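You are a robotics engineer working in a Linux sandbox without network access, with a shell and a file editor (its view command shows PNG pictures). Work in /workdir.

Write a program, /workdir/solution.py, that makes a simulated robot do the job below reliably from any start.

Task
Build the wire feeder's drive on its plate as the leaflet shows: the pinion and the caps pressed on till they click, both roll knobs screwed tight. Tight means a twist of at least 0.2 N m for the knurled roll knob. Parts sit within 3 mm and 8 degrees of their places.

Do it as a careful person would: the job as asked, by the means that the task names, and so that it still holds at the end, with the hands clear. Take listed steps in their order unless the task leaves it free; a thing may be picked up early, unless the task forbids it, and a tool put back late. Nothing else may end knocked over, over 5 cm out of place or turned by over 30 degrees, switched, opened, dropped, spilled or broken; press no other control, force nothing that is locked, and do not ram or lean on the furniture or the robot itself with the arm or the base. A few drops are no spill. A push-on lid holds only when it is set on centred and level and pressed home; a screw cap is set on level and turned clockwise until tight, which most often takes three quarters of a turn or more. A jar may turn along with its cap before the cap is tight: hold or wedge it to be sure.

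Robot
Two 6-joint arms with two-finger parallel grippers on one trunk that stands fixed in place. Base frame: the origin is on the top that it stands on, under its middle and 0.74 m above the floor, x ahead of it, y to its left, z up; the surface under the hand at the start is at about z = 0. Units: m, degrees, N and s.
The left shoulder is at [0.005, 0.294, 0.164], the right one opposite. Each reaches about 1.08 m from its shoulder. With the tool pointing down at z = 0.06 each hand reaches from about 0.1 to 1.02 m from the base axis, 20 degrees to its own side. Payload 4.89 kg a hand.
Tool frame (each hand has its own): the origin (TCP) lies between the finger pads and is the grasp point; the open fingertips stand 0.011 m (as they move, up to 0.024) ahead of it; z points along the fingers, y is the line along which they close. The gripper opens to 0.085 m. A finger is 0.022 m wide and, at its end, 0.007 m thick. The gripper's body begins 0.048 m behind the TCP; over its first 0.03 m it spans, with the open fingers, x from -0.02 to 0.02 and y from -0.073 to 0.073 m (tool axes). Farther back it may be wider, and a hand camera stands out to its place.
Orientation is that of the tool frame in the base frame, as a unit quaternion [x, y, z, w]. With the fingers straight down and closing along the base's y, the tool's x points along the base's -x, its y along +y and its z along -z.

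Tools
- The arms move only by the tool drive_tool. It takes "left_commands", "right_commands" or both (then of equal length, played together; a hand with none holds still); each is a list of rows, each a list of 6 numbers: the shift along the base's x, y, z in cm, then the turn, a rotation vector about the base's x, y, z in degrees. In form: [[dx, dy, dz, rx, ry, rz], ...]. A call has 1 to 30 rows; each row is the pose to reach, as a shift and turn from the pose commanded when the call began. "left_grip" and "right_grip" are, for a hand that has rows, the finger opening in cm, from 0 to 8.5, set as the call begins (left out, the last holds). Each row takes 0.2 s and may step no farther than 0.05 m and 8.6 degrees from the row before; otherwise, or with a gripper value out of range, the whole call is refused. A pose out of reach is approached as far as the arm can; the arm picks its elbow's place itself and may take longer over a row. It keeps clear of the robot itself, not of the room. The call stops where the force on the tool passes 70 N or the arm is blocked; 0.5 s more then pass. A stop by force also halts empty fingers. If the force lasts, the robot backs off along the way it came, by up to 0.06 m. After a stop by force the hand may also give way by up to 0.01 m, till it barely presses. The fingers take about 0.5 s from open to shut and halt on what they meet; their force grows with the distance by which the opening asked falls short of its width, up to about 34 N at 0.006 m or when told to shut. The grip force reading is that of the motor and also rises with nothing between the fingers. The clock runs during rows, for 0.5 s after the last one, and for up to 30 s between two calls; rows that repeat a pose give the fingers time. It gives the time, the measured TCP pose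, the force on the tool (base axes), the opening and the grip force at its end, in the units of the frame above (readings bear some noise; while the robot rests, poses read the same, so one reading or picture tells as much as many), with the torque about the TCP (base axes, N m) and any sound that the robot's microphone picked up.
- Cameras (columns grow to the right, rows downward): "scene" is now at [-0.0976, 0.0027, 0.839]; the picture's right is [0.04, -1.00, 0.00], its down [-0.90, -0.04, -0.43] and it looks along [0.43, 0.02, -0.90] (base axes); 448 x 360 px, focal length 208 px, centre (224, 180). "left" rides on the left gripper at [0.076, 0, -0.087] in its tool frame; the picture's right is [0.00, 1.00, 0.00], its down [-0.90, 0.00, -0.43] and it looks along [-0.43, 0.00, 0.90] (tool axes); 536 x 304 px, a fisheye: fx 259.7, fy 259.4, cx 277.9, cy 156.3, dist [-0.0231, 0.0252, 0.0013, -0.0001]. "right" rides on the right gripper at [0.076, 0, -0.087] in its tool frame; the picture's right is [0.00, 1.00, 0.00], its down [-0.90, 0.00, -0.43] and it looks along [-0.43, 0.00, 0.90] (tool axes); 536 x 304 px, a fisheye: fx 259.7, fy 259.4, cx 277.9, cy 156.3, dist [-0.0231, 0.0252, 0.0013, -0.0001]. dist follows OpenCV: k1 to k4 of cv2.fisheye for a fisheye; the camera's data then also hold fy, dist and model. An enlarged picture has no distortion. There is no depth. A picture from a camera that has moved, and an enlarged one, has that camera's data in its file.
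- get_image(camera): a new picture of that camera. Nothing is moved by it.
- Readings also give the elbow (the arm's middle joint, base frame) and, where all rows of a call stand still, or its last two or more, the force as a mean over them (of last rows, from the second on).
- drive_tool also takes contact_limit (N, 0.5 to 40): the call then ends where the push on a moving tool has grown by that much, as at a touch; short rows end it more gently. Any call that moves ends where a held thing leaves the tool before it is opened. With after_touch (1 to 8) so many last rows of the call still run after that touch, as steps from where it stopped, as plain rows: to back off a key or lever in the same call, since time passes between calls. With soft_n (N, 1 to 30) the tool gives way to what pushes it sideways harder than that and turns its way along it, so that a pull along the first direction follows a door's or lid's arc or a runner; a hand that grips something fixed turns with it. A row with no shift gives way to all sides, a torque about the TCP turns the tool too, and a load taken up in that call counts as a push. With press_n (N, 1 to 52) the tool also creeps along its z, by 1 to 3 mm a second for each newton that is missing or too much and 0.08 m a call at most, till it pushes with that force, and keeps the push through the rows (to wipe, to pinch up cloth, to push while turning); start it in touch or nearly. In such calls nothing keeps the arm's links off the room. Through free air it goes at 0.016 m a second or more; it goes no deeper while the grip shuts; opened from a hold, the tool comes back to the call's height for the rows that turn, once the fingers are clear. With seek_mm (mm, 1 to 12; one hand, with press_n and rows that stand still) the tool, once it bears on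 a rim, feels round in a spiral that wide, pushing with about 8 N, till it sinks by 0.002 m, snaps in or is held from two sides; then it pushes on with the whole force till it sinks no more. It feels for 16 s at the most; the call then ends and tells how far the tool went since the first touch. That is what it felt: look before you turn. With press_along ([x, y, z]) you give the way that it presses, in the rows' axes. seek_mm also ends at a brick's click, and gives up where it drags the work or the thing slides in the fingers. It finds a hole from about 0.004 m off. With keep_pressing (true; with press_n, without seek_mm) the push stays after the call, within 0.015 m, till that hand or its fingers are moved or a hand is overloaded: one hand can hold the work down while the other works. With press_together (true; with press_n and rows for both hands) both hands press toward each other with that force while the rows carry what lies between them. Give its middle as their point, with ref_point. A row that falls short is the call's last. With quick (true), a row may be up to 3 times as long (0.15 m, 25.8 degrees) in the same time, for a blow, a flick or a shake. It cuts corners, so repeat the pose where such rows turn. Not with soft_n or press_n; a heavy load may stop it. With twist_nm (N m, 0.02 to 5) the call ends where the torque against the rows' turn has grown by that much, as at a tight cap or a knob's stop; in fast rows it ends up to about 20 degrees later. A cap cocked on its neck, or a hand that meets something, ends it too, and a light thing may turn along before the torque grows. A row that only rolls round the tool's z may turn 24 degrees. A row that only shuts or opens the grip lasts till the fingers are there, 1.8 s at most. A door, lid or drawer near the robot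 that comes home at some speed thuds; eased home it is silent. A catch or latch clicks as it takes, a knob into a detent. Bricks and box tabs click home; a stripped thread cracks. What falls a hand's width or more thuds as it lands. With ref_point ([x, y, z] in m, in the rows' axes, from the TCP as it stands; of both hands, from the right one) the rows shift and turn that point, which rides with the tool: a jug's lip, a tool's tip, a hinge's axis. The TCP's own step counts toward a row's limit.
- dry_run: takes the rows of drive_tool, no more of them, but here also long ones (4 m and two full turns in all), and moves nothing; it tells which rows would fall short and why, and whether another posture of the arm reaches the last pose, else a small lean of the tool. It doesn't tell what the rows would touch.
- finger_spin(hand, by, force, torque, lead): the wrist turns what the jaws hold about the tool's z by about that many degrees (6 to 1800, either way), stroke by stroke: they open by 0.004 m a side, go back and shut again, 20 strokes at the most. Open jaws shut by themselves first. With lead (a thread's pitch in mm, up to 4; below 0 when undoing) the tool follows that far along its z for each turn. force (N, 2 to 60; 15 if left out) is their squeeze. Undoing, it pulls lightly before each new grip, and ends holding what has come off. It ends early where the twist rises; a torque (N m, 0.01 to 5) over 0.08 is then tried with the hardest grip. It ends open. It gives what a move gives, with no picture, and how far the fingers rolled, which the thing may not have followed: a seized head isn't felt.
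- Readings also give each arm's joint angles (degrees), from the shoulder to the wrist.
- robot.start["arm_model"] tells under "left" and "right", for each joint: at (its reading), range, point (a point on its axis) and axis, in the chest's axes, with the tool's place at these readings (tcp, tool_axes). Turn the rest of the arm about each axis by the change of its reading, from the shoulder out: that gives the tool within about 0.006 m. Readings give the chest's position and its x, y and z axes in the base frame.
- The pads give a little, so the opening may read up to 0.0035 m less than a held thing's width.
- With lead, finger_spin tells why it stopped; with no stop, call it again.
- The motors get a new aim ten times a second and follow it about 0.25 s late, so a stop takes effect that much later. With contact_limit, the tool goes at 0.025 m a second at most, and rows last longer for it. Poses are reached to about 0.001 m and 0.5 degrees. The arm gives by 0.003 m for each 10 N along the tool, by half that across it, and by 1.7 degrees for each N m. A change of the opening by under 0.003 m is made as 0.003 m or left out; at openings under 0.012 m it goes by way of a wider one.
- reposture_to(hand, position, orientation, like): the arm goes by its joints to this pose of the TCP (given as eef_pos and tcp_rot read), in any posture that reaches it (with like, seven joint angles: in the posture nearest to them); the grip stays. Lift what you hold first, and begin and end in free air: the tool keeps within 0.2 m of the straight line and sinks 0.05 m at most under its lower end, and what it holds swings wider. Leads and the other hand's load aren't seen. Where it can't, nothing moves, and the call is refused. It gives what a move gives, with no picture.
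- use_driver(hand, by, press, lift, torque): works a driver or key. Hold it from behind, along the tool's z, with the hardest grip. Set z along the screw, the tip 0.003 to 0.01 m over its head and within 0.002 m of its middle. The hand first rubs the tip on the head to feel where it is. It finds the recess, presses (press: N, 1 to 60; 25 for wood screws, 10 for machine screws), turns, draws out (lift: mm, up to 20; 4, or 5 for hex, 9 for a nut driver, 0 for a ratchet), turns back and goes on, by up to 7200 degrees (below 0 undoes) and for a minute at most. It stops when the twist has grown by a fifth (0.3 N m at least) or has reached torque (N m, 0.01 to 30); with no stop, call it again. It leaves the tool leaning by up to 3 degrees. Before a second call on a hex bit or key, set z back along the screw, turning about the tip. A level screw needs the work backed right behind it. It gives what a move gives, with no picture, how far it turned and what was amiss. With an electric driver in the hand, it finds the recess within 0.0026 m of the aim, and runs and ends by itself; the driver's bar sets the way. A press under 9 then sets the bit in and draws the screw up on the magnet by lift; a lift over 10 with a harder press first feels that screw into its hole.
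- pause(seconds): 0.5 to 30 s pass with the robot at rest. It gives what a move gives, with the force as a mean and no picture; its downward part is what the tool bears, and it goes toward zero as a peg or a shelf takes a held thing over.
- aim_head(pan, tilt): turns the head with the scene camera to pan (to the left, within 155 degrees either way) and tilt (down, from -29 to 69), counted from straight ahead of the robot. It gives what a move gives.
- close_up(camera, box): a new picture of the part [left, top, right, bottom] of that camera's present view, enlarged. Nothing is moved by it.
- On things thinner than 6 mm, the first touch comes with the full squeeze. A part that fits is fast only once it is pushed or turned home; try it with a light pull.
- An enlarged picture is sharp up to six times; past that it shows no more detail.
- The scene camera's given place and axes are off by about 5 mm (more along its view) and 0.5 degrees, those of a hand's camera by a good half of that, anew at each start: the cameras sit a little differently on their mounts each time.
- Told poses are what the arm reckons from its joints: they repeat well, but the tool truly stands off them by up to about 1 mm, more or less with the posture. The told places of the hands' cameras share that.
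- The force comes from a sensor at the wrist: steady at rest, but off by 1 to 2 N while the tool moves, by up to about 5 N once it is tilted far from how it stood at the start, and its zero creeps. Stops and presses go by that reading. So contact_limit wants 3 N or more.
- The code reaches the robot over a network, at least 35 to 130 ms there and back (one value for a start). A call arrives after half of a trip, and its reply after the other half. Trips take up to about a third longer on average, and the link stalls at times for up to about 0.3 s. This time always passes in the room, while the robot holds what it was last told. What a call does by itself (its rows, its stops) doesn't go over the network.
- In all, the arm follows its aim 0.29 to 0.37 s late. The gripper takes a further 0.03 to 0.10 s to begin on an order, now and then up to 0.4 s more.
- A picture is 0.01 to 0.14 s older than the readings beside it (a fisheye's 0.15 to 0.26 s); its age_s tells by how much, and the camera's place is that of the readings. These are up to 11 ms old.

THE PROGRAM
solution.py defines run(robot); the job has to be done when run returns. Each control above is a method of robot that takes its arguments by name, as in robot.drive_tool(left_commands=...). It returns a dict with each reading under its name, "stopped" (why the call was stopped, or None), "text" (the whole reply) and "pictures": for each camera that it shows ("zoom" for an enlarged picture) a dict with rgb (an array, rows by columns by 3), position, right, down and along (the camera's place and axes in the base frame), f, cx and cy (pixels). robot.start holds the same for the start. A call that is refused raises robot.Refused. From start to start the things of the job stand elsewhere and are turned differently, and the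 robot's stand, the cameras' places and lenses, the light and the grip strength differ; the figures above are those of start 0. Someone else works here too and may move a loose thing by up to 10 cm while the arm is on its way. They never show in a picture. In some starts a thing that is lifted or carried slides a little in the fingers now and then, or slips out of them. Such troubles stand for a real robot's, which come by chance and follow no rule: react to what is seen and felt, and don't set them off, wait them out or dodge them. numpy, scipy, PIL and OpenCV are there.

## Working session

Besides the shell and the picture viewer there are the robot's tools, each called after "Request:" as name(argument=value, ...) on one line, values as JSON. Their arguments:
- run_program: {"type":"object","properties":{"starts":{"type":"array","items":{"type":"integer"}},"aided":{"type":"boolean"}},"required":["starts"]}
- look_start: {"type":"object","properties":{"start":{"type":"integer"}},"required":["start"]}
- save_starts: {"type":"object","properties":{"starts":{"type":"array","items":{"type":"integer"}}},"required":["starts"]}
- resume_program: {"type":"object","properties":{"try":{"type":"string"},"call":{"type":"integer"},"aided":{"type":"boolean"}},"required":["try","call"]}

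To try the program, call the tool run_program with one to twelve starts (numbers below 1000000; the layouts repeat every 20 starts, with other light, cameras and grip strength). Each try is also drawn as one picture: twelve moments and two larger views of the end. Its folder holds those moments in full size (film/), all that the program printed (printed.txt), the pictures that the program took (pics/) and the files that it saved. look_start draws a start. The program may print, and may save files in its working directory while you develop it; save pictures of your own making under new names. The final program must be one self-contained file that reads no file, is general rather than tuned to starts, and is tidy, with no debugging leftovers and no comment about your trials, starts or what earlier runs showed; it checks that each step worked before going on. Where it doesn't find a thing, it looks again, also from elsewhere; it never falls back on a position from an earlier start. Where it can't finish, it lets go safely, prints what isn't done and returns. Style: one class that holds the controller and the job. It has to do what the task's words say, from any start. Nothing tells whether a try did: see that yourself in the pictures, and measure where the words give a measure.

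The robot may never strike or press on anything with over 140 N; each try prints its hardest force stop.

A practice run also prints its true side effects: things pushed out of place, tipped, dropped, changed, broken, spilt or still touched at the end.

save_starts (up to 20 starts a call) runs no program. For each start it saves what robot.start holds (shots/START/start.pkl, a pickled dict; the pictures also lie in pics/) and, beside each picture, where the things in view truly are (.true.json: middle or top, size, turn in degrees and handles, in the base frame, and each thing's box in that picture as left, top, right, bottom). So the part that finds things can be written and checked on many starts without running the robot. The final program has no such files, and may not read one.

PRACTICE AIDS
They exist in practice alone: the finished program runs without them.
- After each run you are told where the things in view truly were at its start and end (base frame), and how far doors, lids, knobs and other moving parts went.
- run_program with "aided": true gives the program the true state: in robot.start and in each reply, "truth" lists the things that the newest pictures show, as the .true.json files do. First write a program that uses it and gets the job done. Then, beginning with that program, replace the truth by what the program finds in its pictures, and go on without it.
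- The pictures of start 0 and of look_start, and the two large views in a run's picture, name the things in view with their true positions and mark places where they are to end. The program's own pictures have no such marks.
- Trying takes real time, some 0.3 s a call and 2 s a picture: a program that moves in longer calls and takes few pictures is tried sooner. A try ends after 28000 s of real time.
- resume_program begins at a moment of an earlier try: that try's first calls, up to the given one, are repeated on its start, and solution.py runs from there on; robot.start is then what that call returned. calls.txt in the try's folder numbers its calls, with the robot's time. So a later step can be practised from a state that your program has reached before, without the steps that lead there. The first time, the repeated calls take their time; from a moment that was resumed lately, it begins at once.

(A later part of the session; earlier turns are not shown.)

Request:
run_program(starts=[200,205,210,213,214,215,216,217,218,219,202,119], aided=true)

```text
start 200: the program ran to its end; ended at 1454 s after 634 calls; force stops 0; side effects: none; picture: runs/030_start200/film.png
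truly, at the start (base frame, m): centre wire guide middle [0.281, -0.168, 0.014], turned -69.0 degrees; inlet wire guide middle [0.252, 0.177, 0.013], turned -120.0 degrees; outlet wire guide middle [0.177, -0.149, 0.013], turned -67.0 degrees; roll gear middle [0.207, 0.044, 0.005], turned -103.0 degrees; grooved feed roll middle [0.325, 0.233, 0.007], turned -78.0 degrees; plain pressure roll middle [0.345, 0.319, 0.007], turned -105.0 degrees; left pressure arm middle [0.379, 0.144, 0.017], turned -64.0 degrees; spring tensioner middle [0.331, 0.443, 0.012], turned -95.0 degrees; roll gear middle [0.341, -0.147, 0.005], turned -117.0 degrees; grooved feed roll middle [0.35, -0.235, 0.007], turned -75.0 degrees; plain pressure roll middle [0.358, -0.303, 0.007], turned -104.0 degrees; right pressure arm middle [0.457, -0.227, 0.017], turned -65.0 degrees; spring tensioner middle [0.464, -0.421, 0.012], turned -98.0 degrees; motor pinion middle [0.182, 0.129, 0.011], turned -85.0 degrees; knurled roll knob middle [0.177, 0.229, 0.009], turned -103.0 degrees; axle cap middle [0.438, 0.329, 0.007], turned -67.0 degrees
truly, at the end (base frame, m): centre wire guide middle [0.31, 0.0, 0.08], turned 90.0 degrees; inlet wire guide middle [0.31, 0.072, 0.079], turned -90.0 degrees; outlet wire guide middle [0.31, -0.072, 0.079], turned 90.0 degrees; roll gear middle [0.29, 0.038, 0.071], turned 168.0 degrees; grooved feed roll middle [0.29, -0.038, 0.083], turned -71.0 degrees; plain pressure roll middle [0.33, -0.038, 0.083], turned -113.0 degrees; left pressure arm middle [0.345, 0.05, 0.083], turned -89.0 degrees; spring tensioner middle [0.383, -0.082, 0.078], turned -90.0 degrees; roll gear middle [0.29, -0.038, 0.071], turned -99.0 degrees; grooved feed roll middle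 [0.29, 0.038, 0.083], turned -83.0 degrees; plain pressure roll middle [0.33, 0.038, 0.083], turned -106.0 degrees; right pressure arm middle [0.345, -0.05, 0.083], turned -90.0 degrees; spring tensioner middle [0.383, 0.082, 0.078], turned -90.0 degrees; motor pinion middle [0.268, 0.0, 0.077], turned -92.0 degrees; knurled roll knob middle [0.29, -0.038, 0.099], turned -150.0 degrees; axle cap middle [0.33, -0.038, 0.098], turned -120.0 degrees
The wire drive is built.

start 205: the program ran to its end; ended at 1494 s after 642 calls; force stops 0; side effects: none; picture: runs/030_start205/film.png
truly, at the start (base frame, m): centre wire guide middle [0.168, -0.114, 0.014], turned -102.0 degrees; inlet wire guide middle [0.265, 0.26, 0.013], turned -52.0 degrees; outlet wire guide middle [0.154, -0.169, 0.013], turned -94.0 degrees; roll gear middle [0.328, 0.146, 0.005], turned -97.0 degrees; grooved feed roll middle [0.325, 0.238, 0.007], turned -102.0 degrees; plain pressure roll middle [0.348, 0.329, 0.007], turned -70.0 degrees; left pressure arm middle [0.411, 0.223, 0.017], turned -103.0 degrees; spring tensioner middle [0.378, 0.382, 0.012], turned -86.0 degrees; roll gear middle [0.208, -0.051, 0.005], turned -81.0 degrees; grooved feed roll middle [0.343, -0.232, 0.007], turned -86.0 degrees; plain pressure roll middle [0.362, -0.312, 0.007], turned -80.0 degrees; right pressure arm middle [0.413, -0.194, 0.017], turned -94.0 degrees; spring tensioner middle [0.475, -0.417, 0.012], turned -91.0 degrees; motor pinion middle [0.149, 0.15, 0.011], turned -69.0 degrees; knurled roll knob middle [0.17, 0.283, 0.009], turned -118.0 degrees; axle cap middle [0.482, 0.327, 0.007], turned -104.0 degrees
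truly, at the end (base frame, m): centre wire guide middle [0.31, 0.0, 0.08], turned -90.0 degrees; inlet wire guide middle [0.31, 0.072, 0.079], turned -90.0 degrees; outlet wire guide middle [0.31, -0.073, 0.079], turned 90.0 degrees; roll gear middle [0.29, -0.038, 0.071], turned -102.0 degrees; grooved feed roll middle [0.29, -0.038, 0.083], turned -11.0 degrees; plain pressure roll middle [0.33, -0.038, 0.083], turned -78.0 degrees; left pressure arm middle [0.345, 0.05, 0.083], turned -89.0 degrees; spring tensioner middle [0.384, -0.082, 0.079], turned -90.0 degrees; roll gear middle [0.29, 0.038, 0.071], turned 12.0 degrees; grooved feed roll middle [0.29, 0.038, 0.083], turned -95.0 degrees; plain pressure roll middle [0.33, 0.037, 0.083], turned -81.0 degrees; right pressure arm middle [0.346, -0.05, 0.083], turned -89.0 degrees; spring tensioner middle [0.383, 0.082, 0.078], turned -90.0 degrees; motor pinion middle [0.268, 0.0, 0.077], turned -77.0 degrees; knurled roll knob middle [0.29, -0.038, 0.099], turned -123.0 degrees; axle cap middle [0.33, -0.038, 0.098], turned -152.0 degrees
left roll gear: it slipped out of the fingers
The wire drive is built.

start 210: the program ran to its end; ended at 1582 s after 717 calls; force stops 0; side effects: none; picture: runs/030_start210/film.png
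truly, at the start (base frame, m): centre wire guide middle [0.157, -0.061, 0.014], turned -103.0 degrees; inlet wire guide middle [0.174, 0.182, 0.013], turned -96.0 degrees; outlet wire guide middle [0.221, -0.288, 0.013], turned -97.0 degrees; roll gear middle [0.443, 0.104, 0.005], turned -99.0 degrees; grooved feed roll middle [0.335, 0.234, 0.007], turned -90.0 degrees; plain pressure roll middle [0.348, 0.32, 0.007], turned -94.0 degrees; left pressure arm middle [0.442, 0.222, 0.017], turned -62.0 degrees; spring tensioner middle [0.248, 0.438, 0.012], turned -102.0 degrees; roll gear middle [0.43, -0.064, 0.005], turned -97.0 degrees; grooved feed roll middle [0.312, -0.244, 0.007], turned -80.0 degrees; plain pressure roll middle [0.35, -0.312, 0.007], turned -120.0 degrees; right pressure arm middle [0.399, -0.161, 0.017], turned -127.0 degrees; spring tensioner middle [0.486, -0.403, 0.012], turned -115.0 degrees; motor pinion middle [0.293, 0.147, 0.011], turned -116.0 degrees; knurled roll knob middle [0.183, 0.267, 0.009], turned -70.0 degrees; axle cap middle [0.436, 0.365, 0.007], turned -56.0 degrees
truly, at the end (base frame, m): centre wire guide middle [0.31, 0.0, 0.08], turned -90.0 degrees; inlet wire guide middle [0.31, 0.072, 0.079], turned -90.0 degrees; outlet wire guide middle [0.31, -0.073, 0.079], turned 90.0 degrees; roll gear middle [0.29, -0.038, 0.071], turned -156.0 degrees; grooved feed roll middle [0.29, -0.038, 0.083], turned 9.0 degrees; plain pressure roll middle [0.331, -0.038, 0.083], turned -101.0 degrees; left pressure arm middle [0.346, 0.05, 0.083], turned -91.0 degrees; spring tensioner middle [0.383, -0.082, 0.078], turned -90.0 degrees; roll gear middle [0.29, 0.038, 0.071], turned -178.0 degrees; grooved feed roll middle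 [0.29, 0.038, 0.083], turned -2.0 degrees; plain pressure roll middle [0.331, 0.038, 0.083], turned -111.0 degrees; right pressure arm middle [0.346, -0.05, 0.083], turned -90.0 degrees; spring tensioner middle [0.383, 0.082, 0.078], turned -90.0 degrees; motor pinion middle [0.268, 0.0, 0.077], turned -103.0 degrees; knurled roll knob middle [0.29, -0.038, 0.099], turned -100.0 degrees; axle cap middle [0.33, -0.038, 0.098], turned -111.0 degrees
left pressure roll: it slipped out of the fingers
The wire drive is built.

start 213: the program ran to its end; ended at 1552 s after 666 calls; force stops 0; side effects: none; picture: runs/030_start213/film.png
truly, at the start (base frame, m): centre wire guide middle [0.294, -0.177, 0.014], turned -55.0 degrees; inlet wire guide middle [0.17, 0.211, 0.013], turned -73.0 degrees; outlet wire guide middle [0.271, -0.236, 0.013], turned -97.0 degrees; roll gear middle [0.346, 0.178, 0.005], turned -98.0 degrees; grooved feed roll middle [0.348, 0.236, 0.007], turned -92.0 degrees; plain pressure roll middle [0.318, 0.315, 0.007], turned -101.0 degrees; left pressure arm middle [0.477, 0.19, 0.017], turned -99.0 degrees; spring tensioner middle [0.448, 0.388, 0.012], turned -84.0 degrees; roll gear middle [0.208, -0.049, 0.005], turned -83.0 degrees; grooved feed roll middle [0.32, -0.272, 0.007], turned -94.0 degrees; plain pressure roll middle [0.337, -0.336, 0.007], turned -112.0 degrees; right pressure arm middle [0.46, -0.24, 0.017], turned -72.0 degrees; spring tensioner middle [0.486, -0.332, 0.012], turned -109.0 degrees; motor pinion middle [0.13, 0.088, 0.011], turned -99.0 degrees; knurled roll knob middle [0.254, 0.32, 0.009], turned -95.0 degrees; axle cap middle [0.49, 0.296, 0.007], turned -96.0 degrees
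truly, at the end (base frame, m): centre wire guide middle [0.31, 0.0, 0.08], turned 90.0 degrees; inlet wire guide middle [0.31, 0.072, 0.079], turned -90.0 degrees; outlet wire guide middle [0.31, -0.073, 0.079], turned 90.0 degrees; roll gear middle [0.29, -0.038, 0.071], turned -132.0 degrees; grooved feed roll middle [0.29, -0.038, 0.083], turned -170.0 degrees; plain pressure roll middle [0.33, -0.038, 0.083], turned -109.0 degrees; left pressure arm middle [0.346, 0.05, 0.083], turned -90.0 degrees; spring tensioner middle [0.383, -0.082, 0.078], turned -90.0 degrees; roll gear middle [0.29, 0.038, 0.071], turned -171.0 degrees; grooved feed roll middle [0.29, 0.038, 0.083], turned -93.0 degrees; plain pressure roll middle [0.331, 0.038, 0.083], turned -103.0 degrees; right pressure arm middle [0.345, -0.05, 0.083], turned -90.0 degrees; spring tensioner middle [0.383, 0.082, 0.078], turned -90.0 degrees; motor pinion middle [0.268, 0.0, 0.077], turned -57.0 degrees; knurled roll knob middle [0.29, -0.038, 0.099], turned -166.0 degrees; axle cap middle [0.33, -0.038, 0.098], turned -143.0 degrees
motor pinion: it slipped out of the fingers
The wire drive is built.

start 214: the program ran to its end; ended at 1531 s after 685 calls; force stops 0; side effects: none; picture: runs/030_start214/film.png
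truly, at the start (base frame, m): centre wire guide middle [0.337, -0.151, 0.014], turned -69.0 degrees; inlet wire guide middle [0.153, 0.166, 0.013], turned -115.0 degrees; outlet wire guide middle [0.173, -0.169, 0.013], turned -63.0 degrees; roll gear middle [0.348, 0.134, 0.005], turned -92.0 degrees; grooved feed roll middle [0.356, 0.251, 0.007], turned -79.0 degrees; plain pressure roll middle [0.34, 0.314, 0.007], turned -83.0 degrees; left pressure arm middle [0.446, 0.208, 0.017], turned -109.0 degrees; spring tensioner middle [0.483, 0.392, 0.012], turned -98.0 degrees; roll gear middle [0.217, -0.052, 0.005], turned -106.0 degrees; grooved feed roll middle [0.322, -0.27, 0.007], turned -85.0 degrees; plain pressure roll middle [0.319, -0.34, 0.007], turned -87.0 degrees; right pressure arm middle [0.414, -0.232, 0.017], turned -85.0 degrees; spring tensioner middle [0.392, -0.384, 0.012], turned -109.0 degrees; motor pinion middle [0.181, 0.093, 0.011], turned -87.0 degrees; knurled roll knob middle [0.257, 0.313, 0.009], turned -77.0 degrees; axle cap middle [0.423, 0.314, 0.007], turned -110.0 degrees
truly, at the end (base frame, m): centre wire guide middle [0.31, 0.0, 0.08], turned -90.0 degrees; inlet wire guide middle [0.31, 0.072, 0.079], turned -90.0 degrees; outlet wire guide middle [0.31, -0.072, 0.079], turned 90.0 degrees; roll gear middle [0.29, -0.038, 0.071], turned -90.0 degrees; grooved feed roll middle [0.29, -0.038, 0.083], turned -71.0 degrees; plain pressure roll middle [0.33, -0.039, 0.083], turned -81.0 degrees; left pressure arm middle [0.346, 0.05, 0.083], turned -90.0 degrees; spring tensioner middle [0.383, -0.082, 0.078], turned -90.0 degrees; roll gear middle [0.29, 0.038, 0.071], turned -23.0 degrees; grooved feed roll middle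 [0.29, 0.038, 0.083], turned -97.0 degrees; plain pressure roll middle [0.33, 0.037, 0.083], turned 101.0 degrees; right pressure arm middle [0.345, -0.05, 0.083], turned -89.0 degrees; spring tensioner middle [0.383, 0.082, 0.078], turned -90.0 degrees; motor pinion middle [0.268, 0.0, 0.077], turned -85.0 degrees; knurled roll knob middle [0.29, -0.038, 0.099], turned -169.0 degrees; axle cap middle [0.33, -0.039, 0.098], turned -150.0 degrees
left feed roll: it slipped out of the fingers
right pressure roll: it slipped out of the fingers
The wire drive is built.

start 215: the program ran to its end; ended at 1478 s after 648 calls; force stops 0; side effects: none; picture: runs/030_start215/film.png
truly, at the start (base frame, m): centre wire guide middle [0.294, -0.184, 0.014], turned -98.0 degrees; inlet wire guide middle [0.153, 0.168, 0.013], turned -58.0 degrees; outlet wire guide middle [0.361, -0.149, 0.013], turned -61.0 degrees; roll gear middle [0.431, 0.088, 0.005], turned -85.0 degrees; grooved feed roll middle [0.314, 0.241, 0.007], turned -105.0 degrees; plain pressure roll middle [0.34, 0.339, 0.007], turned -116.0 degrees; left pressure arm middle [0.418, 0.221, 0.017], turned -109.0 degrees; spring tensioner middle [0.405, 0.408, 0.012], turned -86.0 degrees; roll gear middle [0.21, -0.059, 0.005], turned -69.0 degrees; grooved feed roll middle [0.328, -0.239, 0.007], turned -105.0 degrees; plain pressure roll middle [0.323, -0.307, 0.007], turned -112.0 degrees; right pressure arm middle [0.445, -0.192, 0.017], turned -69.0 degrees; spring tensioner middle [0.43, -0.285, 0.012], turned -94.0 degrees; motor pinion middle [0.176, 0.045, 0.011], turned -108.0 degrees; knurled roll knob middle [0.155, 0.327, 0.009], turned -77.0 degrees; axle cap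 middle [0.492, 0.283, 0.007], turned -106.0 degrees
truly, at the end (base frame, m): centre wire guide middle [0.31, 0.0, 0.08], turned -90.0 degrees; inlet wire guide middle [0.31, 0.072, 0.079], turned -90.0 degrees; outlet wire guide middle [0.31, -0.072, 0.079], turned 90.0 degrees; roll gear middle [0.29, -0.038, 0.071], turned -155.0 degrees; grooved feed roll middle [0.29, -0.039, 0.083], turned 176.0 degrees; plain pressure roll middle [0.331, -0.038, 0.083], turned -123.0 degrees; left pressure arm middle [0.345, 0.05, 0.083], turned -90.0 degrees; spring tensioner middle [0.383, -0.082, 0.078], turned -90.0 degrees; roll gear middle [0.29, 0.038, 0.071], turned 8.0 degrees; grooved feed roll middle [0.29, 0.038, 0.083], turned -113.0 degrees; plain pressure roll middle [0.33, 0.038, 0.083], turned -114.0 degrees; right pressure arm middle [0.346, -0.05, 0.083], turned -90.0 degrees; spring tensioner middle [0.383, 0.082, 0.078], turned -90.0 degrees; motor pinion middle [0.268, 0.0, 0.077], turned -120.0 degrees; knurled roll knob middle [0.29, -0.038, 0.099], turned -145.0 degrees; axle cap middle [0.33, -0.038, 0.098], turned -150.0 degrees
left pressure arm: it is no longer where it was seen
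The wire drive is built.

start 216: the program ran to its end; ended at 1748 s after 765 calls; force stops 0; side effects: none; picture: runs/030_start216/film.png
truly, at the start (base frame, m): centre wire guide middle [0.136, -0.119, 0.014], turned -126.0 degrees; inlet wire guide middle [0.169, 0.168, 0.013], turned -51.0 degrees; outlet wire guide middle [0.256, -0.269, 0.013], turned -69.0 degrees; roll gear middle [0.416, 0.099, 0.005], turned -104.0 degrees; grooved feed roll middle [0.36, 0.23, 0.007], turned -91.0 degrees; plain pressure roll middle [0.342, 0.307, 0.007], turned -91.0 degrees; left pressure arm middle [0.434, 0.239, 0.017], turned -96.0 degrees; spring tensioner middle [0.435, 0.393, 0.012], turned -74.0 degrees; roll gear middle [0.218, -0.192, 0.005], turned -112.0 degrees; grooved feed roll middle [0.344, -0.224, 0.007], turned -90.0 degrees; plain pressure roll middle [0.33, -0.338, 0.007], turned -76.0 degrees; right pressure arm middle [0.431, -0.227, 0.017], turned -98.0 degrees; spring tensioner middle [0.319, -0.423, 0.012], turned -80.0 degrees; motor pinion middle [0.176, 0.054, 0.011], turned -60.0 degrees; knurled roll knob middle [0.19, 0.251, 0.009], turned -52.0 degrees; axle cap middle [0.497, 0.338, 0.007], turned -105.0 degrees
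truly, at the end (base frame, m): centre wire guide middle [0.31, 0.0, 0.08], turned -90.0 degrees; inlet wire guide middle [0.31, 0.072, 0.079], turned -90.0 degrees; outlet wire guide middle [0.31, -0.072, 0.079], turned 90.0 degrees; roll gear middle [0.29, 0.038, 0.071], turned -39.0 degrees; grooved feed roll middle [0.29, -0.038, 0.083], turned -173.0 degrees; plain pressure roll middle [0.33, -0.038, 0.083], turned -90.0 degrees; left pressure arm middle [0.345, 0.05, 0.083], turned -90.0 degrees; spring tensioner middle [0.383, -0.082, 0.078], turned -90.0 degrees; roll gear middle [0.29, -0.038, 0.071], turned -51.0 degrees; grooved feed roll middle [0.29, 0.038, 0.083], turned 169.0 degrees; plain pressure roll middle [0.329, 0.038, 0.083], turned -68.0 degrees; right pressure arm middle [0.345, -0.05, 0.083], turned -90.0 degrees; spring tensioner middle [0.383, 0.082, 0.078], turned -90.0 degrees; motor pinion middle [0.268, 0.0, 0.077], turned -58.0 degrees; knurled roll knob middle [0.29, -0.038, 0.099], turned -107.0 degrees; axle cap middle [0.33, -0.038, 0.098], turned -158.0 degrees
left roll gear: it is no longer where it was seen
left roll gear: it has shifted in the fingers
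left pivot cap: it is caught on something
left pivot cap: it is caught on something
left pivot cap: the hand was held up on its way
The wire drive is built.

start 217: the program ran to its end; ended at 1461 s after 680 calls; force stops 0; side effects: none; picture: runs/030_start217/film.png
truly, at the start (base frame, m): centre wire guide middle [0.238, -0.202, 0.014], turned -88.0 degrees; inlet wire guide middle [0.261, 0.177, 0.013], turned -63.0 degrees; outlet wire guide middle [0.139, -0.13, 0.013], turned -109.0 degrees; roll gear middle [0.205, 0.112, 0.005], turned -82.0 degrees; grooved feed roll middle [0.325, 0.276, 0.007], turned -53.0 degrees; plain pressure roll middle [0.214, 0.242, 0.007], turned -98.0 degrees; left pressure arm middle [0.409, 0.2, 0.017], turned -64.0 degrees; spring tensioner middle [0.35, 0.353, 0.012], turned -105.0 degrees; roll gear middle [0.32, -0.125, 0.005], turned -57.0 degrees; grooved feed roll middle [0.336, -0.235, 0.007], turned -105.0 degrees; plain pressure roll middle [0.214, -0.259, 0.007], turned -115.0 degrees; right pressure arm middle [0.414, -0.211, 0.017], turned -106.0 degrees; spring tensioner middle [0.492, -0.388, 0.012], turned -75.0 degrees; motor pinion middle [0.323, 0.16, 0.011], turned -79.0 degrees; axle cap middle [0.439, 0.351, 0.007], turned -102.0 degrees; axle cap middle [0.368, -0.382, 0.007], turned -74.0 degrees
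truly, at the end (base frame, m): centre wire guide middle [0.31, 0.0, 0.08], turned -90.0 degrees; inlet wire guide middle [0.31, 0.072, 0.079], turned -90.0 degrees; outlet wire guide middle [0.31, -0.073, 0.079], turned 90.0 degrees; roll gear middle [0.29, 0.038, 0.071], turned -131.0 degrees; grooved feed roll middle [0.29, -0.038, 0.083], turned -56.0 degrees; plain pressure roll middle [0.331, -0.038, 0.083], turned -97.0 degrees; left pressure arm middle [0.345, 0.05, 0.083], turned -90.0 degrees; spring tensioner middle [0.383, -0.082, 0.078], turned -90.0 degrees; roll gear middle [0.29, -0.038, 0.071], turned -56.0 degrees; grooved feed roll middle [0.29, 0.038, 0.083], turned -26.0 degrees; plain pressure roll middle [0.33, 0.038, 0.083], turned -126.0 degrees; right pressure arm middle [0.346, -0.05, 0.083], turned -89.0 degrees; spring tensioner middle [0.383, 0.082, 0.078], turned -90.0 degrees; motor pinion middle [0.268, 0.0, 0.077], turned -106.0 degrees; knurled roll knob middle [0.29, -0.038, 0.099], turned -115.0 degrees; axle cap middle [0.33, -0.038, 0.098], turned -156.0 degrees
The wire drive is built.

start 218: the program ran to its end; ended at 1469 s after 627 calls; force stops 0; side effects: none; picture: runs/030_start218/film.png
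truly, at the start (base frame, m): centre wire guide middle [0.181, -0.031, 0.014], turned -83.0 degrees; inlet wire guide middle [0.146, 0.233, 0.013], turned -51.0 degrees; outlet wire guide middle [0.165, -0.188, 0.013], turned -67.0 degrees; roll gear middle [0.473, 0.102, 0.005], turned -116.0 degrees; grooved feed roll middle [0.315, 0.238, 0.007], turned -78.0 degrees; plain pressure roll middle [0.321, 0.316, 0.007], turned -83.0 degrees; left pressure arm middle [0.419, 0.246, 0.017], turned -60.0 degrees; spring tensioner middle [0.361, 0.406, 0.012], turned -86.0 degrees; roll gear middle [0.311, -0.172, 0.005], turned -104.0 degrees; grooved feed roll middle [0.347, -0.25, 0.007], turned -89.0 degrees; plain pressure roll middle [0.345, -0.319, 0.007], turned -78.0 degrees; right pressure arm middle [0.421, -0.129, 0.017], turned -86.0 degrees; spring tensioner middle [0.413, -0.412, 0.012], turned -63.0 degrees; motor pinion middle [0.145, 0.06, 0.011], turned -109.0 degrees; knurled roll knob middle [0.215, 0.272, 0.009], turned -94.0 degrees; axle cap middle [0.379, 0.353, 0.007], turned -109.0 degrees
truly, at the end (base frame, m): centre wire guide middle [0.31, 0.0, 0.08], turned -90.0 degrees; inlet wire guide middle [0.31, 0.072, 0.079], turned -90.0 degrees; outlet wire guide middle [0.31, -0.073, 0.079], turned 90.0 degrees; roll gear middle [0.29, -0.038, 0.071], turned -174.0 degrees; grooved feed roll middle [0.29, -0.038, 0.083], turned -70.0 degrees; plain pressure roll middle [0.331, -0.038, 0.083], turned -90.0 degrees; left pressure arm middle [0.345, 0.05, 0.083], turned -90.0 degrees; spring tensioner middle [0.383, -0.082, 0.078], turned -90.0 degrees; roll gear middle [0.29, 0.038, 0.071], turned -46.0 degrees; grooved feed roll middle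 [0.29, 0.038, 0.083], turned -97.0 degrees; plain pressure roll middle [0.33, 0.038, 0.083], turned -69.0 degrees; right pressure arm middle [0.346, -0.05, 0.083], turned -90.0 degrees; spring tensioner middle [0.383, 0.082, 0.078], turned -90.0 degrees; motor pinion middle [0.268, 0.0, 0.077], turned -93.0 degrees; knurled roll knob middle [0.29, -0.038, 0.099], turned -164.0 degrees; axle cap middle [0.33, -0.038, 0.098], turned -165.0 degrees
The wire drive is built.

start 219: the program ran to its end; ended at 1387 s after 616 calls; force stops 0; side effects: none; picture: runs/030_start219/film.png
truly, at the start (base frame, m): centre wire guide middle [0.156, -0.118, 0.014], turned -60.0 degrees; inlet wire guide middle [0.233, 0.204, 0.013], turned -72.0 degrees; outlet wire guide middle [0.207, -0.187, 0.013], turned -55.0 degrees; roll gear middle [0.354, 0.16, 0.005], turned -99.0 degrees; grooved feed roll middle [0.356, 0.243, 0.007], turned -105.0 degrees; plain pressure roll middle [0.317, 0.309, 0.007], turned -83.0 degrees; left pressure arm middle [0.435, 0.159, 0.017], turned -96.0 degrees; spring tensioner middle [0.441, 0.394, 0.012], turned -59.0 degrees; roll gear middle [0.32, -0.16, 0.005], turned -121.0 degrees; grooved feed roll middle [0.329, -0.257, 0.007], turned -108.0 degrees; plain pressure roll middle [0.368, -0.318, 0.007], turned -90.0 degrees; right pressure arm middle [0.43, -0.211, 0.017], turned -111.0 degrees; spring tensioner middle [0.404, -0.39, 0.012], turned -127.0 degrees; motor pinion middle [0.212, 0.128, 0.011], turned -120.0 degrees; knurled roll knob middle [0.203, 0.281, 0.009], turned -111.0 degrees; axle cap middle [0.434, 0.276, 0.007], turned -67.0 degrees
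truly, at the end (base frame, m): centre wire guide middle [0.31, 0.0, 0.08], turned -90.0 degrees; inlet wire guide middle [0.31, 0.072, 0.079], turned -90.0 degrees; outlet wire guide middle [0.31, -0.072, 0.079], turned 90.0 degrees; roll gear middle [0.29, -0.038, 0.071], turned -127.0 degrees; grooved feed roll middle [0.29, -0.038, 0.083], turned -97.0 degrees; plain pressure roll middle [0.331, -0.038, 0.083], turned -80.0 degrees; left pressure arm middle [0.345, 0.05, 0.083], turned -90.0 degrees; spring tensioner middle [0.383, -0.082, 0.078], turned -90.0 degrees; roll gear middle [0.29, 0.038, 0.071], turned -94.0 degrees; grooved feed roll middle [0.29, 0.038, 0.083], turned -27.0 degrees; plain pressure roll middle [0.33, 0.039, 0.083], turned -81.0 degrees; right pressure arm middle [0.346, -0.05, 0.083], turned -90.0 degrees; spring tensioner middle [0.383, 0.082, 0.078], turned -90.0 degrees; motor pinion middle [0.268, 0.0, 0.077], turned -124.0 degrees; knurled roll knob middle [0.29, -0.038, 0.099], turned -143.0 degrees; axle cap middle [0.33, -0.038, 0.098], turned -115.0 degrees
The wire drive is built.

start 202: the program ran to its end; ended at 1979 s after 874 calls; force stops 0; side effects: none; picture: runs/030_start202/film.png
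truly, at the start (base frame, m): centre wire guide middle [0.243, -0.256, 0.014], turned -71.0 degrees; inlet wire guide middle [0.342, 0.037, 0.013], turned -101.0 degrees; outlet wire guide middle [0.214, -0.39, 0.013], turned -80.0 degrees; roll gear middle [0.427, 0.021, 0.005], turned -106.0 degrees; grooved feed roll middle [0.353, 0.144, 0.007], turned -119.0 degrees; plain pressure roll middle [0.346, 0.216, 0.007], turned -104.0 degrees; left pressure arm middle [0.447, 0.128, 0.017], turned -102.0 degrees; spring tensioner middle [0.484, 0.268, 0.012], turned -59.0 degrees; roll gear middle [0.337, -0.263, 0.005], turned -99.0 degrees; grooved feed roll middle [0.349, -0.327, 0.007], turned -96.0 degrees; plain pressure roll middle [0.331, -0.407, 0.007], turned -56.0 degrees; right pressure arm middle [0.427, -0.315, 0.017], turned -112.0 degrees; spring tensioner middle [0.357, -0.507, 0.012], turned -124.0 degrees; motor pinion middle [0.186, 0.018, 0.011], turned -77.0 degrees; knurled roll knob middle [0.171, 0.117, 0.009], turned -53.0 degrees; axle cap middle [0.452, 0.215, 0.007], turned -106.0 degrees
truly, at the end (base frame, m): centre wire guide middle [0.31, -0.1, 0.08], turned -90.0 degrees; inlet wire guide middle [0.31, -0.028, 0.079], turned -90.0 degrees; outlet wire guide middle [0.31, -0.172, 0.079], turned 90.0 degrees; roll gear middle [0.29, -0.138, 0.071], turned -56.0 degrees; grooved feed roll middle [0.29, -0.138, 0.083], turned -102.0 degrees; plain pressure roll middle [0.329, -0.138, 0.083], turned 87.0 degrees; left pressure arm middle [0.346, -0.05, 0.083], turned -90.0 degrees; spring tensioner middle [0.383, -0.182, 0.078], turned -90.0 degrees; roll gear middle [0.29, -0.062, 0.071], turned -72.0 degrees; grooved feed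 roll middle [0.29, -0.062, 0.083], turned -84.0 degrees; plain pressure roll middle [0.331, -0.062, 0.083], turned -28.0 degrees; right pressure arm middle [0.345, -0.15, 0.083], turned -90.0 degrees; spring tensioner middle [0.383, -0.018, 0.078], turned -90.0 degrees; motor pinion middle [0.268, -0.1, 0.077], turned -82.0 degrees; knurled roll knob middle [0.29, -0.138, 0.099], turned -80.0 degrees; axle cap middle [0.329, -0.138, 0.098], turned -147.0 degrees
motor pinion: it is not in the fingers
outlet guide: it slipped out of the fingers
left spring tensioner: it slipped out of the fingers
left pivot cap: something is in the fingers' way
left pivot cap: it is caught on something
left pivot cap: it is caught on something
left pivot cap: it is caught on something
left pivot cap: something is in the fingers' way
left pivot cap: it is caught on something
left pivot cap: it is caught on something
left pivot cap: the hand was held up on its way
left pivot cap: it is caught on something
left pivot cap: the hand was held up on its way
left pivot cap: it is caught on something
left pivot cap: the hand was held up on its way
Stopped: the left pivot cap could not be fitted
Not done: left pivot cap, right pivot cap

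start 119: the program ran to its end; ended at 1561 s after 678 calls; force stops 0; side effects: none; picture: runs/030_start119/film.png
truly, at the start (base frame, m): centre wire guide middle [0.156, -0.118, 0.014], turned -60.0 degrees; inlet wire guide middle [0.233, 0.204, 0.013], turned -72.0 degrees; outlet wire guide middle [0.207, -0.187, 0.013], turned -55.0 degrees; roll gear middle [0.354, 0.16, 0.005], turned -99.0 degrees; grooved feed roll middle [0.356, 0.243, 0.007], turned -105.0 degrees; plain pressure roll middle [0.317, 0.309, 0.007], turned -83.0 degrees; left pressure arm middle [0.435, 0.159, 0.017], turned -96.0 degrees; spring tensioner middle [0.441, 0.394, 0.012], turned -59.0 degrees; roll gear middle [0.32, -0.16, 0.005], turned -121.0 degrees; grooved feed roll middle [0.329, -0.257, 0.007], turned -108.0 degrees; plain pressure roll middle [0.368, -0.318, 0.007], turned -90.0 degrees; right pressure arm middle [0.43, -0.211, 0.017], turned -111.0 degrees; spring tensioner middle [0.404, -0.39, 0.012], turned -127.0 degrees; motor pinion middle [0.212, 0.128, 0.011], turned -120.0 degrees; knurled roll knob middle [0.203, 0.281, 0.009], turned -111.0 degrees; axle cap middle [0.434, 0.276, 0.007], turned -67.0 degrees
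truly, at the end (base frame, m): centre wire guide middle [0.31, 0.0, 0.08], turned -90.0 degrees; inlet wire guide middle [0.31, 0.072, 0.079], turned -90.0 degrees; outlet wire guide middle [0.31, -0.072, 0.079], turned 90.0 degrees; roll gear middle [0.29, -0.038, 0.071], turned -96.0 degrees; grooved feed roll middle [0.29, -0.038, 0.083], turned 174.0 degrees; plain pressure roll middle [0.33, -0.038, 0.083], turned -94.0 degrees; left pressure arm middle [0.345, 0.05, 0.083], turned -90.0 degrees; spring tensioner middle [0.383, -0.082, 0.078], turned -90.0 degrees; roll gear middle [0.29, 0.038, 0.071], turned -92.0 degrees; grooved feed roll middle [0.29, 0.038, 0.083], turned -116.0 degrees; plain pressure roll middle [0.33, 0.038, 0.083], turned -82.0 degrees; right pressure arm middle [0.345, -0.05, 0.083], turned -90.0 degrees; spring tensioner middle [0.383, 0.082, 0.078], turned -90.0 degrees; motor pinion middle [0.268, 0.0, 0.077], turned -126.0 degrees; knurled roll knob middle [0.29, -0.038, 0.099], turned -143.0 degrees; axle cap middle [0.33, -0.038, 0.098], turned -115.0 degrees
right roll gear: it slipped out of the fingers
outlet guide: it slipped out of the fingers
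The wire drive is built.
```

```bash
cd /workdir && grep -n "SEAT 18" runs/030_start216/log.txt runs/030_start202/log.txt; awk '/SEAT 18/{f=1} f' runs/030_start216/log.txt | cut -c1-260 | head -70
```

```text
runs/030_start216/log.txt:325:1355.4  1944 SEAT 18 left pivot cap
runs/030_start202/log.txt:382:1486.6  2195 SEAT 18 left pivot cap
1355.4  1944 SEAT 18 left pivot cap
1364.5  1955   observe ('o97', 2, 'guesses', [])
1364.5  1955   look_at ('right', [155.6, -367.1, 7.0], [233.8, -324.8, 158.1, 29.0, -44.9], True)
1364.5  1955   find ('pivot cap', [155.4, -367.7, 7.0], 'tilt', 0.0, 'score', 0.85, 'truth', None)
1364.5  1955   plan_fitting none
1364.5  1956   reaches ('NO', [[159.9, -362.4, 25.1, -130.0, 37.0]])
1364.5  1957   reaches ('NO', [[166.3, -365.8, 23.1, 10.0, -50.0]])
1364.5  1957   reaches ('NO', [[160.7, -363.2, 25.1, -140.0, 37.0]])
1364.5  1958   reaches ('NO', [[161.4, -364.2, 25.1, -150.0, 37.0]])
1364.5  1958   reaches ('NO', [[161.9, -365.3, 25.1, -160.0, 37.0]])
1364.5  1958   reaches ('NO', [[162.2, -366.5, 25.1, -170.0, 37.0]])
1364.5  1959   plan_moving ([167.6, -363.3, 24.7, 20.0, -50.0], np.float64(-4.3), 0.017, 0.01) cpu 1.6
1371.0  1964     locate pick o98 q 0.94 shift [-0.9, -0.3, 0.0] yaw 0.0 tilt 0.0 truth None
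1376.5  1968   feel_down (-0.8, 0.0267)
1381.9  1975   !! pick RuntimeError it is caught on something
1384.4  1977   let_go 
1387.8  1983   observe ('o99', 2, 'guesses', [0.82, 0.86, 0.75, 0.61])
1387.8  1983   look_at ('right', [152.3, -369.2, 25.7], [230.0, -326.8, 158.2, 28.8, -44.8], True)
1387.8  1983   recover 
1397.3  1994   observe ('o100', 2, 'guesses', [0.78, 0.74, 0.82, 0.7])
1397.3  1994   look_at ('right', [157.7, -366.2, 7.0], [212.1, -302.0, 160.5, -131.2, 11.7], True) cpu 1.6
1405.8  2005   observe ('o101', 2, 'guesses', [0.78, 0.87, 0.75, 0.64]) cpu 1.5
1405.8  2005   look_at ('right', [157.7, -366.2, 7.0], [244.5, -383.7, 158.4, -11.4, -45.1], True) cpu 1.6
1405.8  2006   examine ('pivot cap', [157.9, -366.1, 7.0], 'tilt', 0.0, 'score', 0.92, 'truth', None) cpu 3.7
1405.8  2006   find ('pivot cap', [157.9, -366.1, 7.0], 'tilt', 0.0, 'score', 0.92, 'truth', None) cpu 3.7
1405.8  2006   plan_fitting none
1405.8  2006   reaches ('NO', [[162.9, -360.1, 24.7, 50.0, -40.0]])
1405.8  2006   reaches ('NO', [[161.8, -359.3, 24.7, 60.0, -40.0]])
1405.8  2006   reaches ('NO', [[162.3, -360.9, 25.1, -130.0, 37.0]])
1405.8  2006   reaches ('NO', [[163.1, -361.7, 25.1, -140.0, 37.0]])
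1405.8  2006   reaches ('NO', [[163.8, -362.7, 25.1, -150.0, 37.0]])
1405.8  2006   reaches ('NO', [[164.3, -363.8, 25.1, -160.0, 37.0]])
1405.8  2006   reaches ('NO', [[164.7, -364.9, 25.1, -170.0, 37.0]])
1405.8  2008   reaches ('NO', [[164.9, -357.7, 23.1, 50.0, -50.0]])
1405.8  2009   reaches ('NO', [[164.8, -366.1, 25.1, -180.0, 37.0]])
1405.8  2009   reaches ('NO', [[163.4, -356.6, 23.1, 60.0, -50.0]])
1405.8  2009   reaches ('NO', [[162.6, -357.9, 24.0, -120.0, 45.0]])
1405.8  2009   reaches ('NO', [[164.0, -358.9, 24.0, -130.0, 45.0]])
1405.8  2011   plan_moving ([166.5, -358.9, 25.8, -140.0, 45.0], np.float64(-5.0), 0.017, 0.01) cpu 1.9
1419.0  2021     locate pick o102 q 0.84 shift [-1.0, -1.2, 0.0] yaw -0.1 tilt 0.0 truth None
1424.7  2026   feel_down (-1.9, 0.0267)
1430.0  2032   !! pick RuntimeError it is caught on something
1432.5  2034   let_go 
1432.5  2035   reaches ('NO', [[232.0, -328.1, 158.0, 28.3, -45.0]])
1432.5  2036   reaches ('NO', [[240.3, -388.3, 158.0, -11.7, -45.0]])
1432.5  2038   reaches ('NO', [[187.0, -287.4, 158.0, 68.3, -45.0]])
1432.5  2039   reaches ('NO', [[209.0, -306.3, 160.5, -131.7, 12.0]])
1432.5  2039   look_at ('right', [153.6, -369.6, 23.5], [164.4, -360.5, 37.6, -140.0, 45.0], False)
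1432.5  2039   recover 
1440.3  2048   !! travel RuntimeError the hand was held up on its way
1440.3  2048   !! survey RuntimeError the hand was held up on its way
1440.3  2048   !! find RuntimeError the hand was held up on its way
1443.1  2050   let_go 
1446.4  2057   observe ('o103', 1, 'guesses', [])
1446.4  2057   look_at ('right', [359.9, -199.2, 309.8], [350.7, -206.9, 180.6, 36.4, -12.0], True)
1446.4  2057   recover 
1452.6  2066   observe ('o104', 1, 'guesses', [])
1452.6  2069   observe ('o105', 1, 'guesses', [])
1452.6  2072   observe ('o106', 1, 'guesses', [])
1452.6  2074   observe ('o107', 1, 'guesses', [])
1452.6  2078   observe ('o108', 1, 'guesses', [])
1452.6  2082   observe ('o109', 1, 'guesses', [])
1452.6  2084   observe ('o110', 1, 'guesses', [])
1452.6  2087   observe ('o111', 1, 'guesses', [])
1467.0  2096   observe ('o112', 1, 'guesses', [])
1467.0  2096   look_at ('right', [319.0, 50.9, 66.5], [314.2, 41.1, 266.9, 61.2, -12.0], True)
1472.8  2105   observe ('o113', 1, 'guesses', [])
1472.8  2105   look_at ('right', [318.6, -49.1, 66.5], [353.9, -83.3, 260.6, 135.2, -0.0], True)
1479.3  2114   observe ('o114', 2, 'guesses', [0.76, 0.85, 0.69, 0.53])
1479.3  2114   look_at ('right', [200.0, -319.1, 0.0], [231.8, -297.1, 177.0, 35.8, -28.0], True) cpu 1.6
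```

```bash
cd /workdir && awk '/SEAT 18/{f=1} f' runs/030_start202/log.txt | cut -c1-240 | head -60
```

```text
1486.6  2195 SEAT 18 left pivot cap
1497.1  2207   observe ('o112', 2, 'guesses', [])
1497.1  2207   look_at ('right', [170.2, -453.7, 7.0], [207.6, -463.5, 177.3, -17.0, -27.9], True)
1497.1  2207   find ('pivot cap', [170.7, -455.1, 7.0], 'tilt', 0.0, 'score', 0.88, 'truth', None)
1497.1  2207   plan_fitting none
1497.1  2207   reaches ('NO', [[180.4, -458.6, 25.4, -200.0, 28.0]])
1497.1  2207   reaches ('NO', [[178.5, -456.5, 24.7, -10.0, -40.0]])
1497.1  2211   plan_moving ([180.2, -455.1, 26.7, 0.0, -40.0], np.float64(-3.3), 0.017, 0.01) cpu 1.6
1503.5  2216     locate pick o113 q 0.96 shift [-0.7, 0.3, 0.0] yaw 0.0 tilt 0.0 truth None
1506.7  2220   feel_down (26.6, 0.0272)
1506.7  2220   !! pick RuntimeError something is in the fingers' way
1509.8  2222   call ('drive_tool', None, "stopped in row 1 (right hand): the arm was blocked (hand on the robot's body); the commanded pose is now the measured one", None, None, [182.4, -456.2, 54.7], [3.2, -1.5, 1.7], 0.0307)
1509.8  2222   let_go 
1513.0  2229   observe ('o114', 2, 'guesses', [0.76, 0.75, 0.85, 0.67]) cpu 1.7
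1513.0  2229   look_at ('right', [168.3, -455.6, 39.0], [252.3, -482.5, 158.1, -18.2, -44.9], True) cpu 1.8
1513.0  2229   recover  cpu 1.8
1519.4  2237   observe ('o115', 2, 'guesses', [0.77, 0.7, 0.78, 0.61]) cpu 1.9
1519.4  2237   look_at ('right', [170.1, -454.7, 7.0], [210.8, -375.4, 158.0, 62.5, -45.3], True) cpu 2.0
1531.5  2250   observe ('o116', 2, 'guesses', [0.84, 0.74, 0.84, 0.68])
1531.5  2250   look_at ('right', [170.1, -454.7, 7.0], [254.3, -451.8, 160.4, -177.7, 12.3], True) cpu 1.6
1531.5  2251   examine ('pivot cap', [169.8, -454.3, 7.0], 'tilt', 0.0, 'score', 0.91, 'truth', None) cpu 4.1
1531.5  2251   find ('pivot cap', [169.8, -454.3, 7.0], 'tilt', 0.0, 'score', 0.91, 'truth', None) cpu 4.1
1531.5  2251   plan_fitting none
1531.5  2251   reaches ('NO', [[176.6, -453.1, 25.1, -170.0, 37.0]])
1531.5  2254   reaches ('NO', [[176.7, -454.3, 25.1, -180.0, 37.0]])
1531.5  2254   reaches ('NO', [[176.6, -455.5, 25.1, -190.0, 37.0]])
1531.5  2254   reaches ('NO', [[176.3, -456.7, 25.1, -200.0, 37.0]])
1531.5  2254   reaches ('NO', [[175.8, -457.8, 25.1, -210.0, 37.0]])
1531.5  2254   reaches ('NO', [[175.1, -458.8, 25.1, -220.0, 37.0]])
1531.5  2254   reaches ('NO', [[174.2, -459.6, 25.1, -230.0, 37.0]])
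1531.5  2256   plan_moving ([179.7, -462.7, 24.7, -40.0, -50.0], np.float64(-4.3), 0.017, 0.01) cpu 1.9
1543.6  2265     locate pick o117 q 0.89 shift [0.2, 0.2, 0.0] yaw 0.0 tilt 0.0 truth None
1549.1  2269   feel_down (-1.6, 0.0272)
1554.4  2277   !! pick RuntimeError it is caught on something
1556.8  2280   let_go 
1560.6  2286   observe ('o118', 2, 'guesses', [0.87, 0.76, 0.71, 0.66]) cpu 1.5
1560.6  2286   look_at ('right', [168.2, -453.4, 25.5], [253.4, -478.0, 157.7, -17.3, -45.1], True) cpu 1.6
1560.6  2286   recover  cpu 1.6
1566.8  2294   observe ('o119', 2, 'guesses', [0.77, 0.72, 0.8, 0.65])
1566.8  2294   look_at ('right', [173.5, -457.6, 7.0], [215.1, -379.1, 158.7, 61.7, -45.0], True) cpu 1.6
1578.6  2306   observe ('o120', 2, 'guesses', [0.82, 0.77, 0.85, 0.68])
1578.6  2306   look_at ('right', [173.5, -457.6, 7.0], [258.1, -456.0, 160.1, -177.9, 12.1], True) cpu 1.6
1578.6  2306   examine ('pivot cap', [173.2, -456.9, 7.0], 'tilt', 0.0, 'score', 0.92, 'truth', None) cpu 3.6
1578.6  2306   find ('pivot cap', [173.2, -456.9, 7.0], 'tilt', 0.0, 'score', 0.92, 'truth', None) cpu 3.6
1578.6  2306   plan_fitting none
1578.6  2306   reaches ('NO', [[183.3, -458.7, 25.4, -190.0, 28.0]])
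1578.6  2306   reaches ('NO', [[182.8, -460.5, 25.4, -200.0, 28.0]])
1578.6  2307   reaches ('NO', [[179.6, -454.6, 25.1, -160.0, 37.0]])
1578.6  2307   reaches ('NO', [[179.9, -455.7, 25.1, -170.0, 37.0]])
1578.6  2307   reaches ('NO', [[180.1, -456.9, 25.1, -180.0, 37.0]])
1578.6  2310   plan_moving ([181.4, -458.4, 27.1, -190.0, 37.0], np.float64(-4.2), 0.017, 0.01) cpu 1.9
1586.2  2315     locate pick o121 q 0.93 shift [-1.4, -0.5, 0.0] yaw 0.0 tilt 0.0 truth None
1591.7  2318   feel_down (-1.2, 0.0272)
1596.8  2323   !! pick RuntimeError it is caught on something
1599.2  2325   let_go 
1608.6  2337   observe ('o122', 2, 'guesses', [0.79, 0.78, 0.86, 0.67]) cpu 1.5
1608.6  2337   look_at ('right', [168.1, -456.9, 26.7], [252.3, -484.3, 158.3, -18.8, -45.1], True) cpu 1.7
1608.6  2337   recover  cpu 1.7
1614.7  2344   observe ('o123', 2, 'guesses', [0.77, 0.8, 0.7, 0.67]) cpu 1.5
1614.7  2344   look_at ('right', [172.8, -457.9, 7.0], [214.3, -379.1, 157.9, 61.4, -44.9], True) cpu 1.6
```

```bash
cd /workdir && awk -F'[ ]+' '{print}' runs/030_start216/calls.txt | grep -n -E " 13(7[0-9]|8[0-5])\.| 14(2[0-9]|3[0-9]|4[0-4])\." | cut -c1-330 | head -50
```

```text
561:561 1371.0 s drive_tool
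562:562 1371.1 s close_up
563:563 1373.1 s drive_tool
564:564 1376.5 s drive_tool
565:565 1378.1 s drive_tool
566:566 1379.1 s drive_tool
567:567 1380.9 s drive_tool
568:568 1381.9 s drive_tool
569:569 1383.4 s drive_tool
570:570 1384.4 s drive_tool
571:571 1384.6 s dry_run
589:589 1421.3 s drive_tool
590:590 1424.7 s drive_tool
591:591 1426.4 s drive_tool
592:592 1427.4 s drive_tool
593:593 1429.0 s drive_tool
594:594 1430.0 s drive_tool
595:595 1431.5 s drive_tool
596:596 1432.5 s drive_tool
597:597 1432.7 s dry_run
598:598 1432.8 s dry_run
599:599 1433.0 s dry_run
600:600 1433.2 s dry_run
601:601 1435.6 s drive_tool
602:602 1436.6 s drive_tool
603:603 1440.3 s reposture_to
604:604 1441.9 s drive_tool
605:605 1443.1 s drive_tool
606:606 1443.3 s dry_run
```

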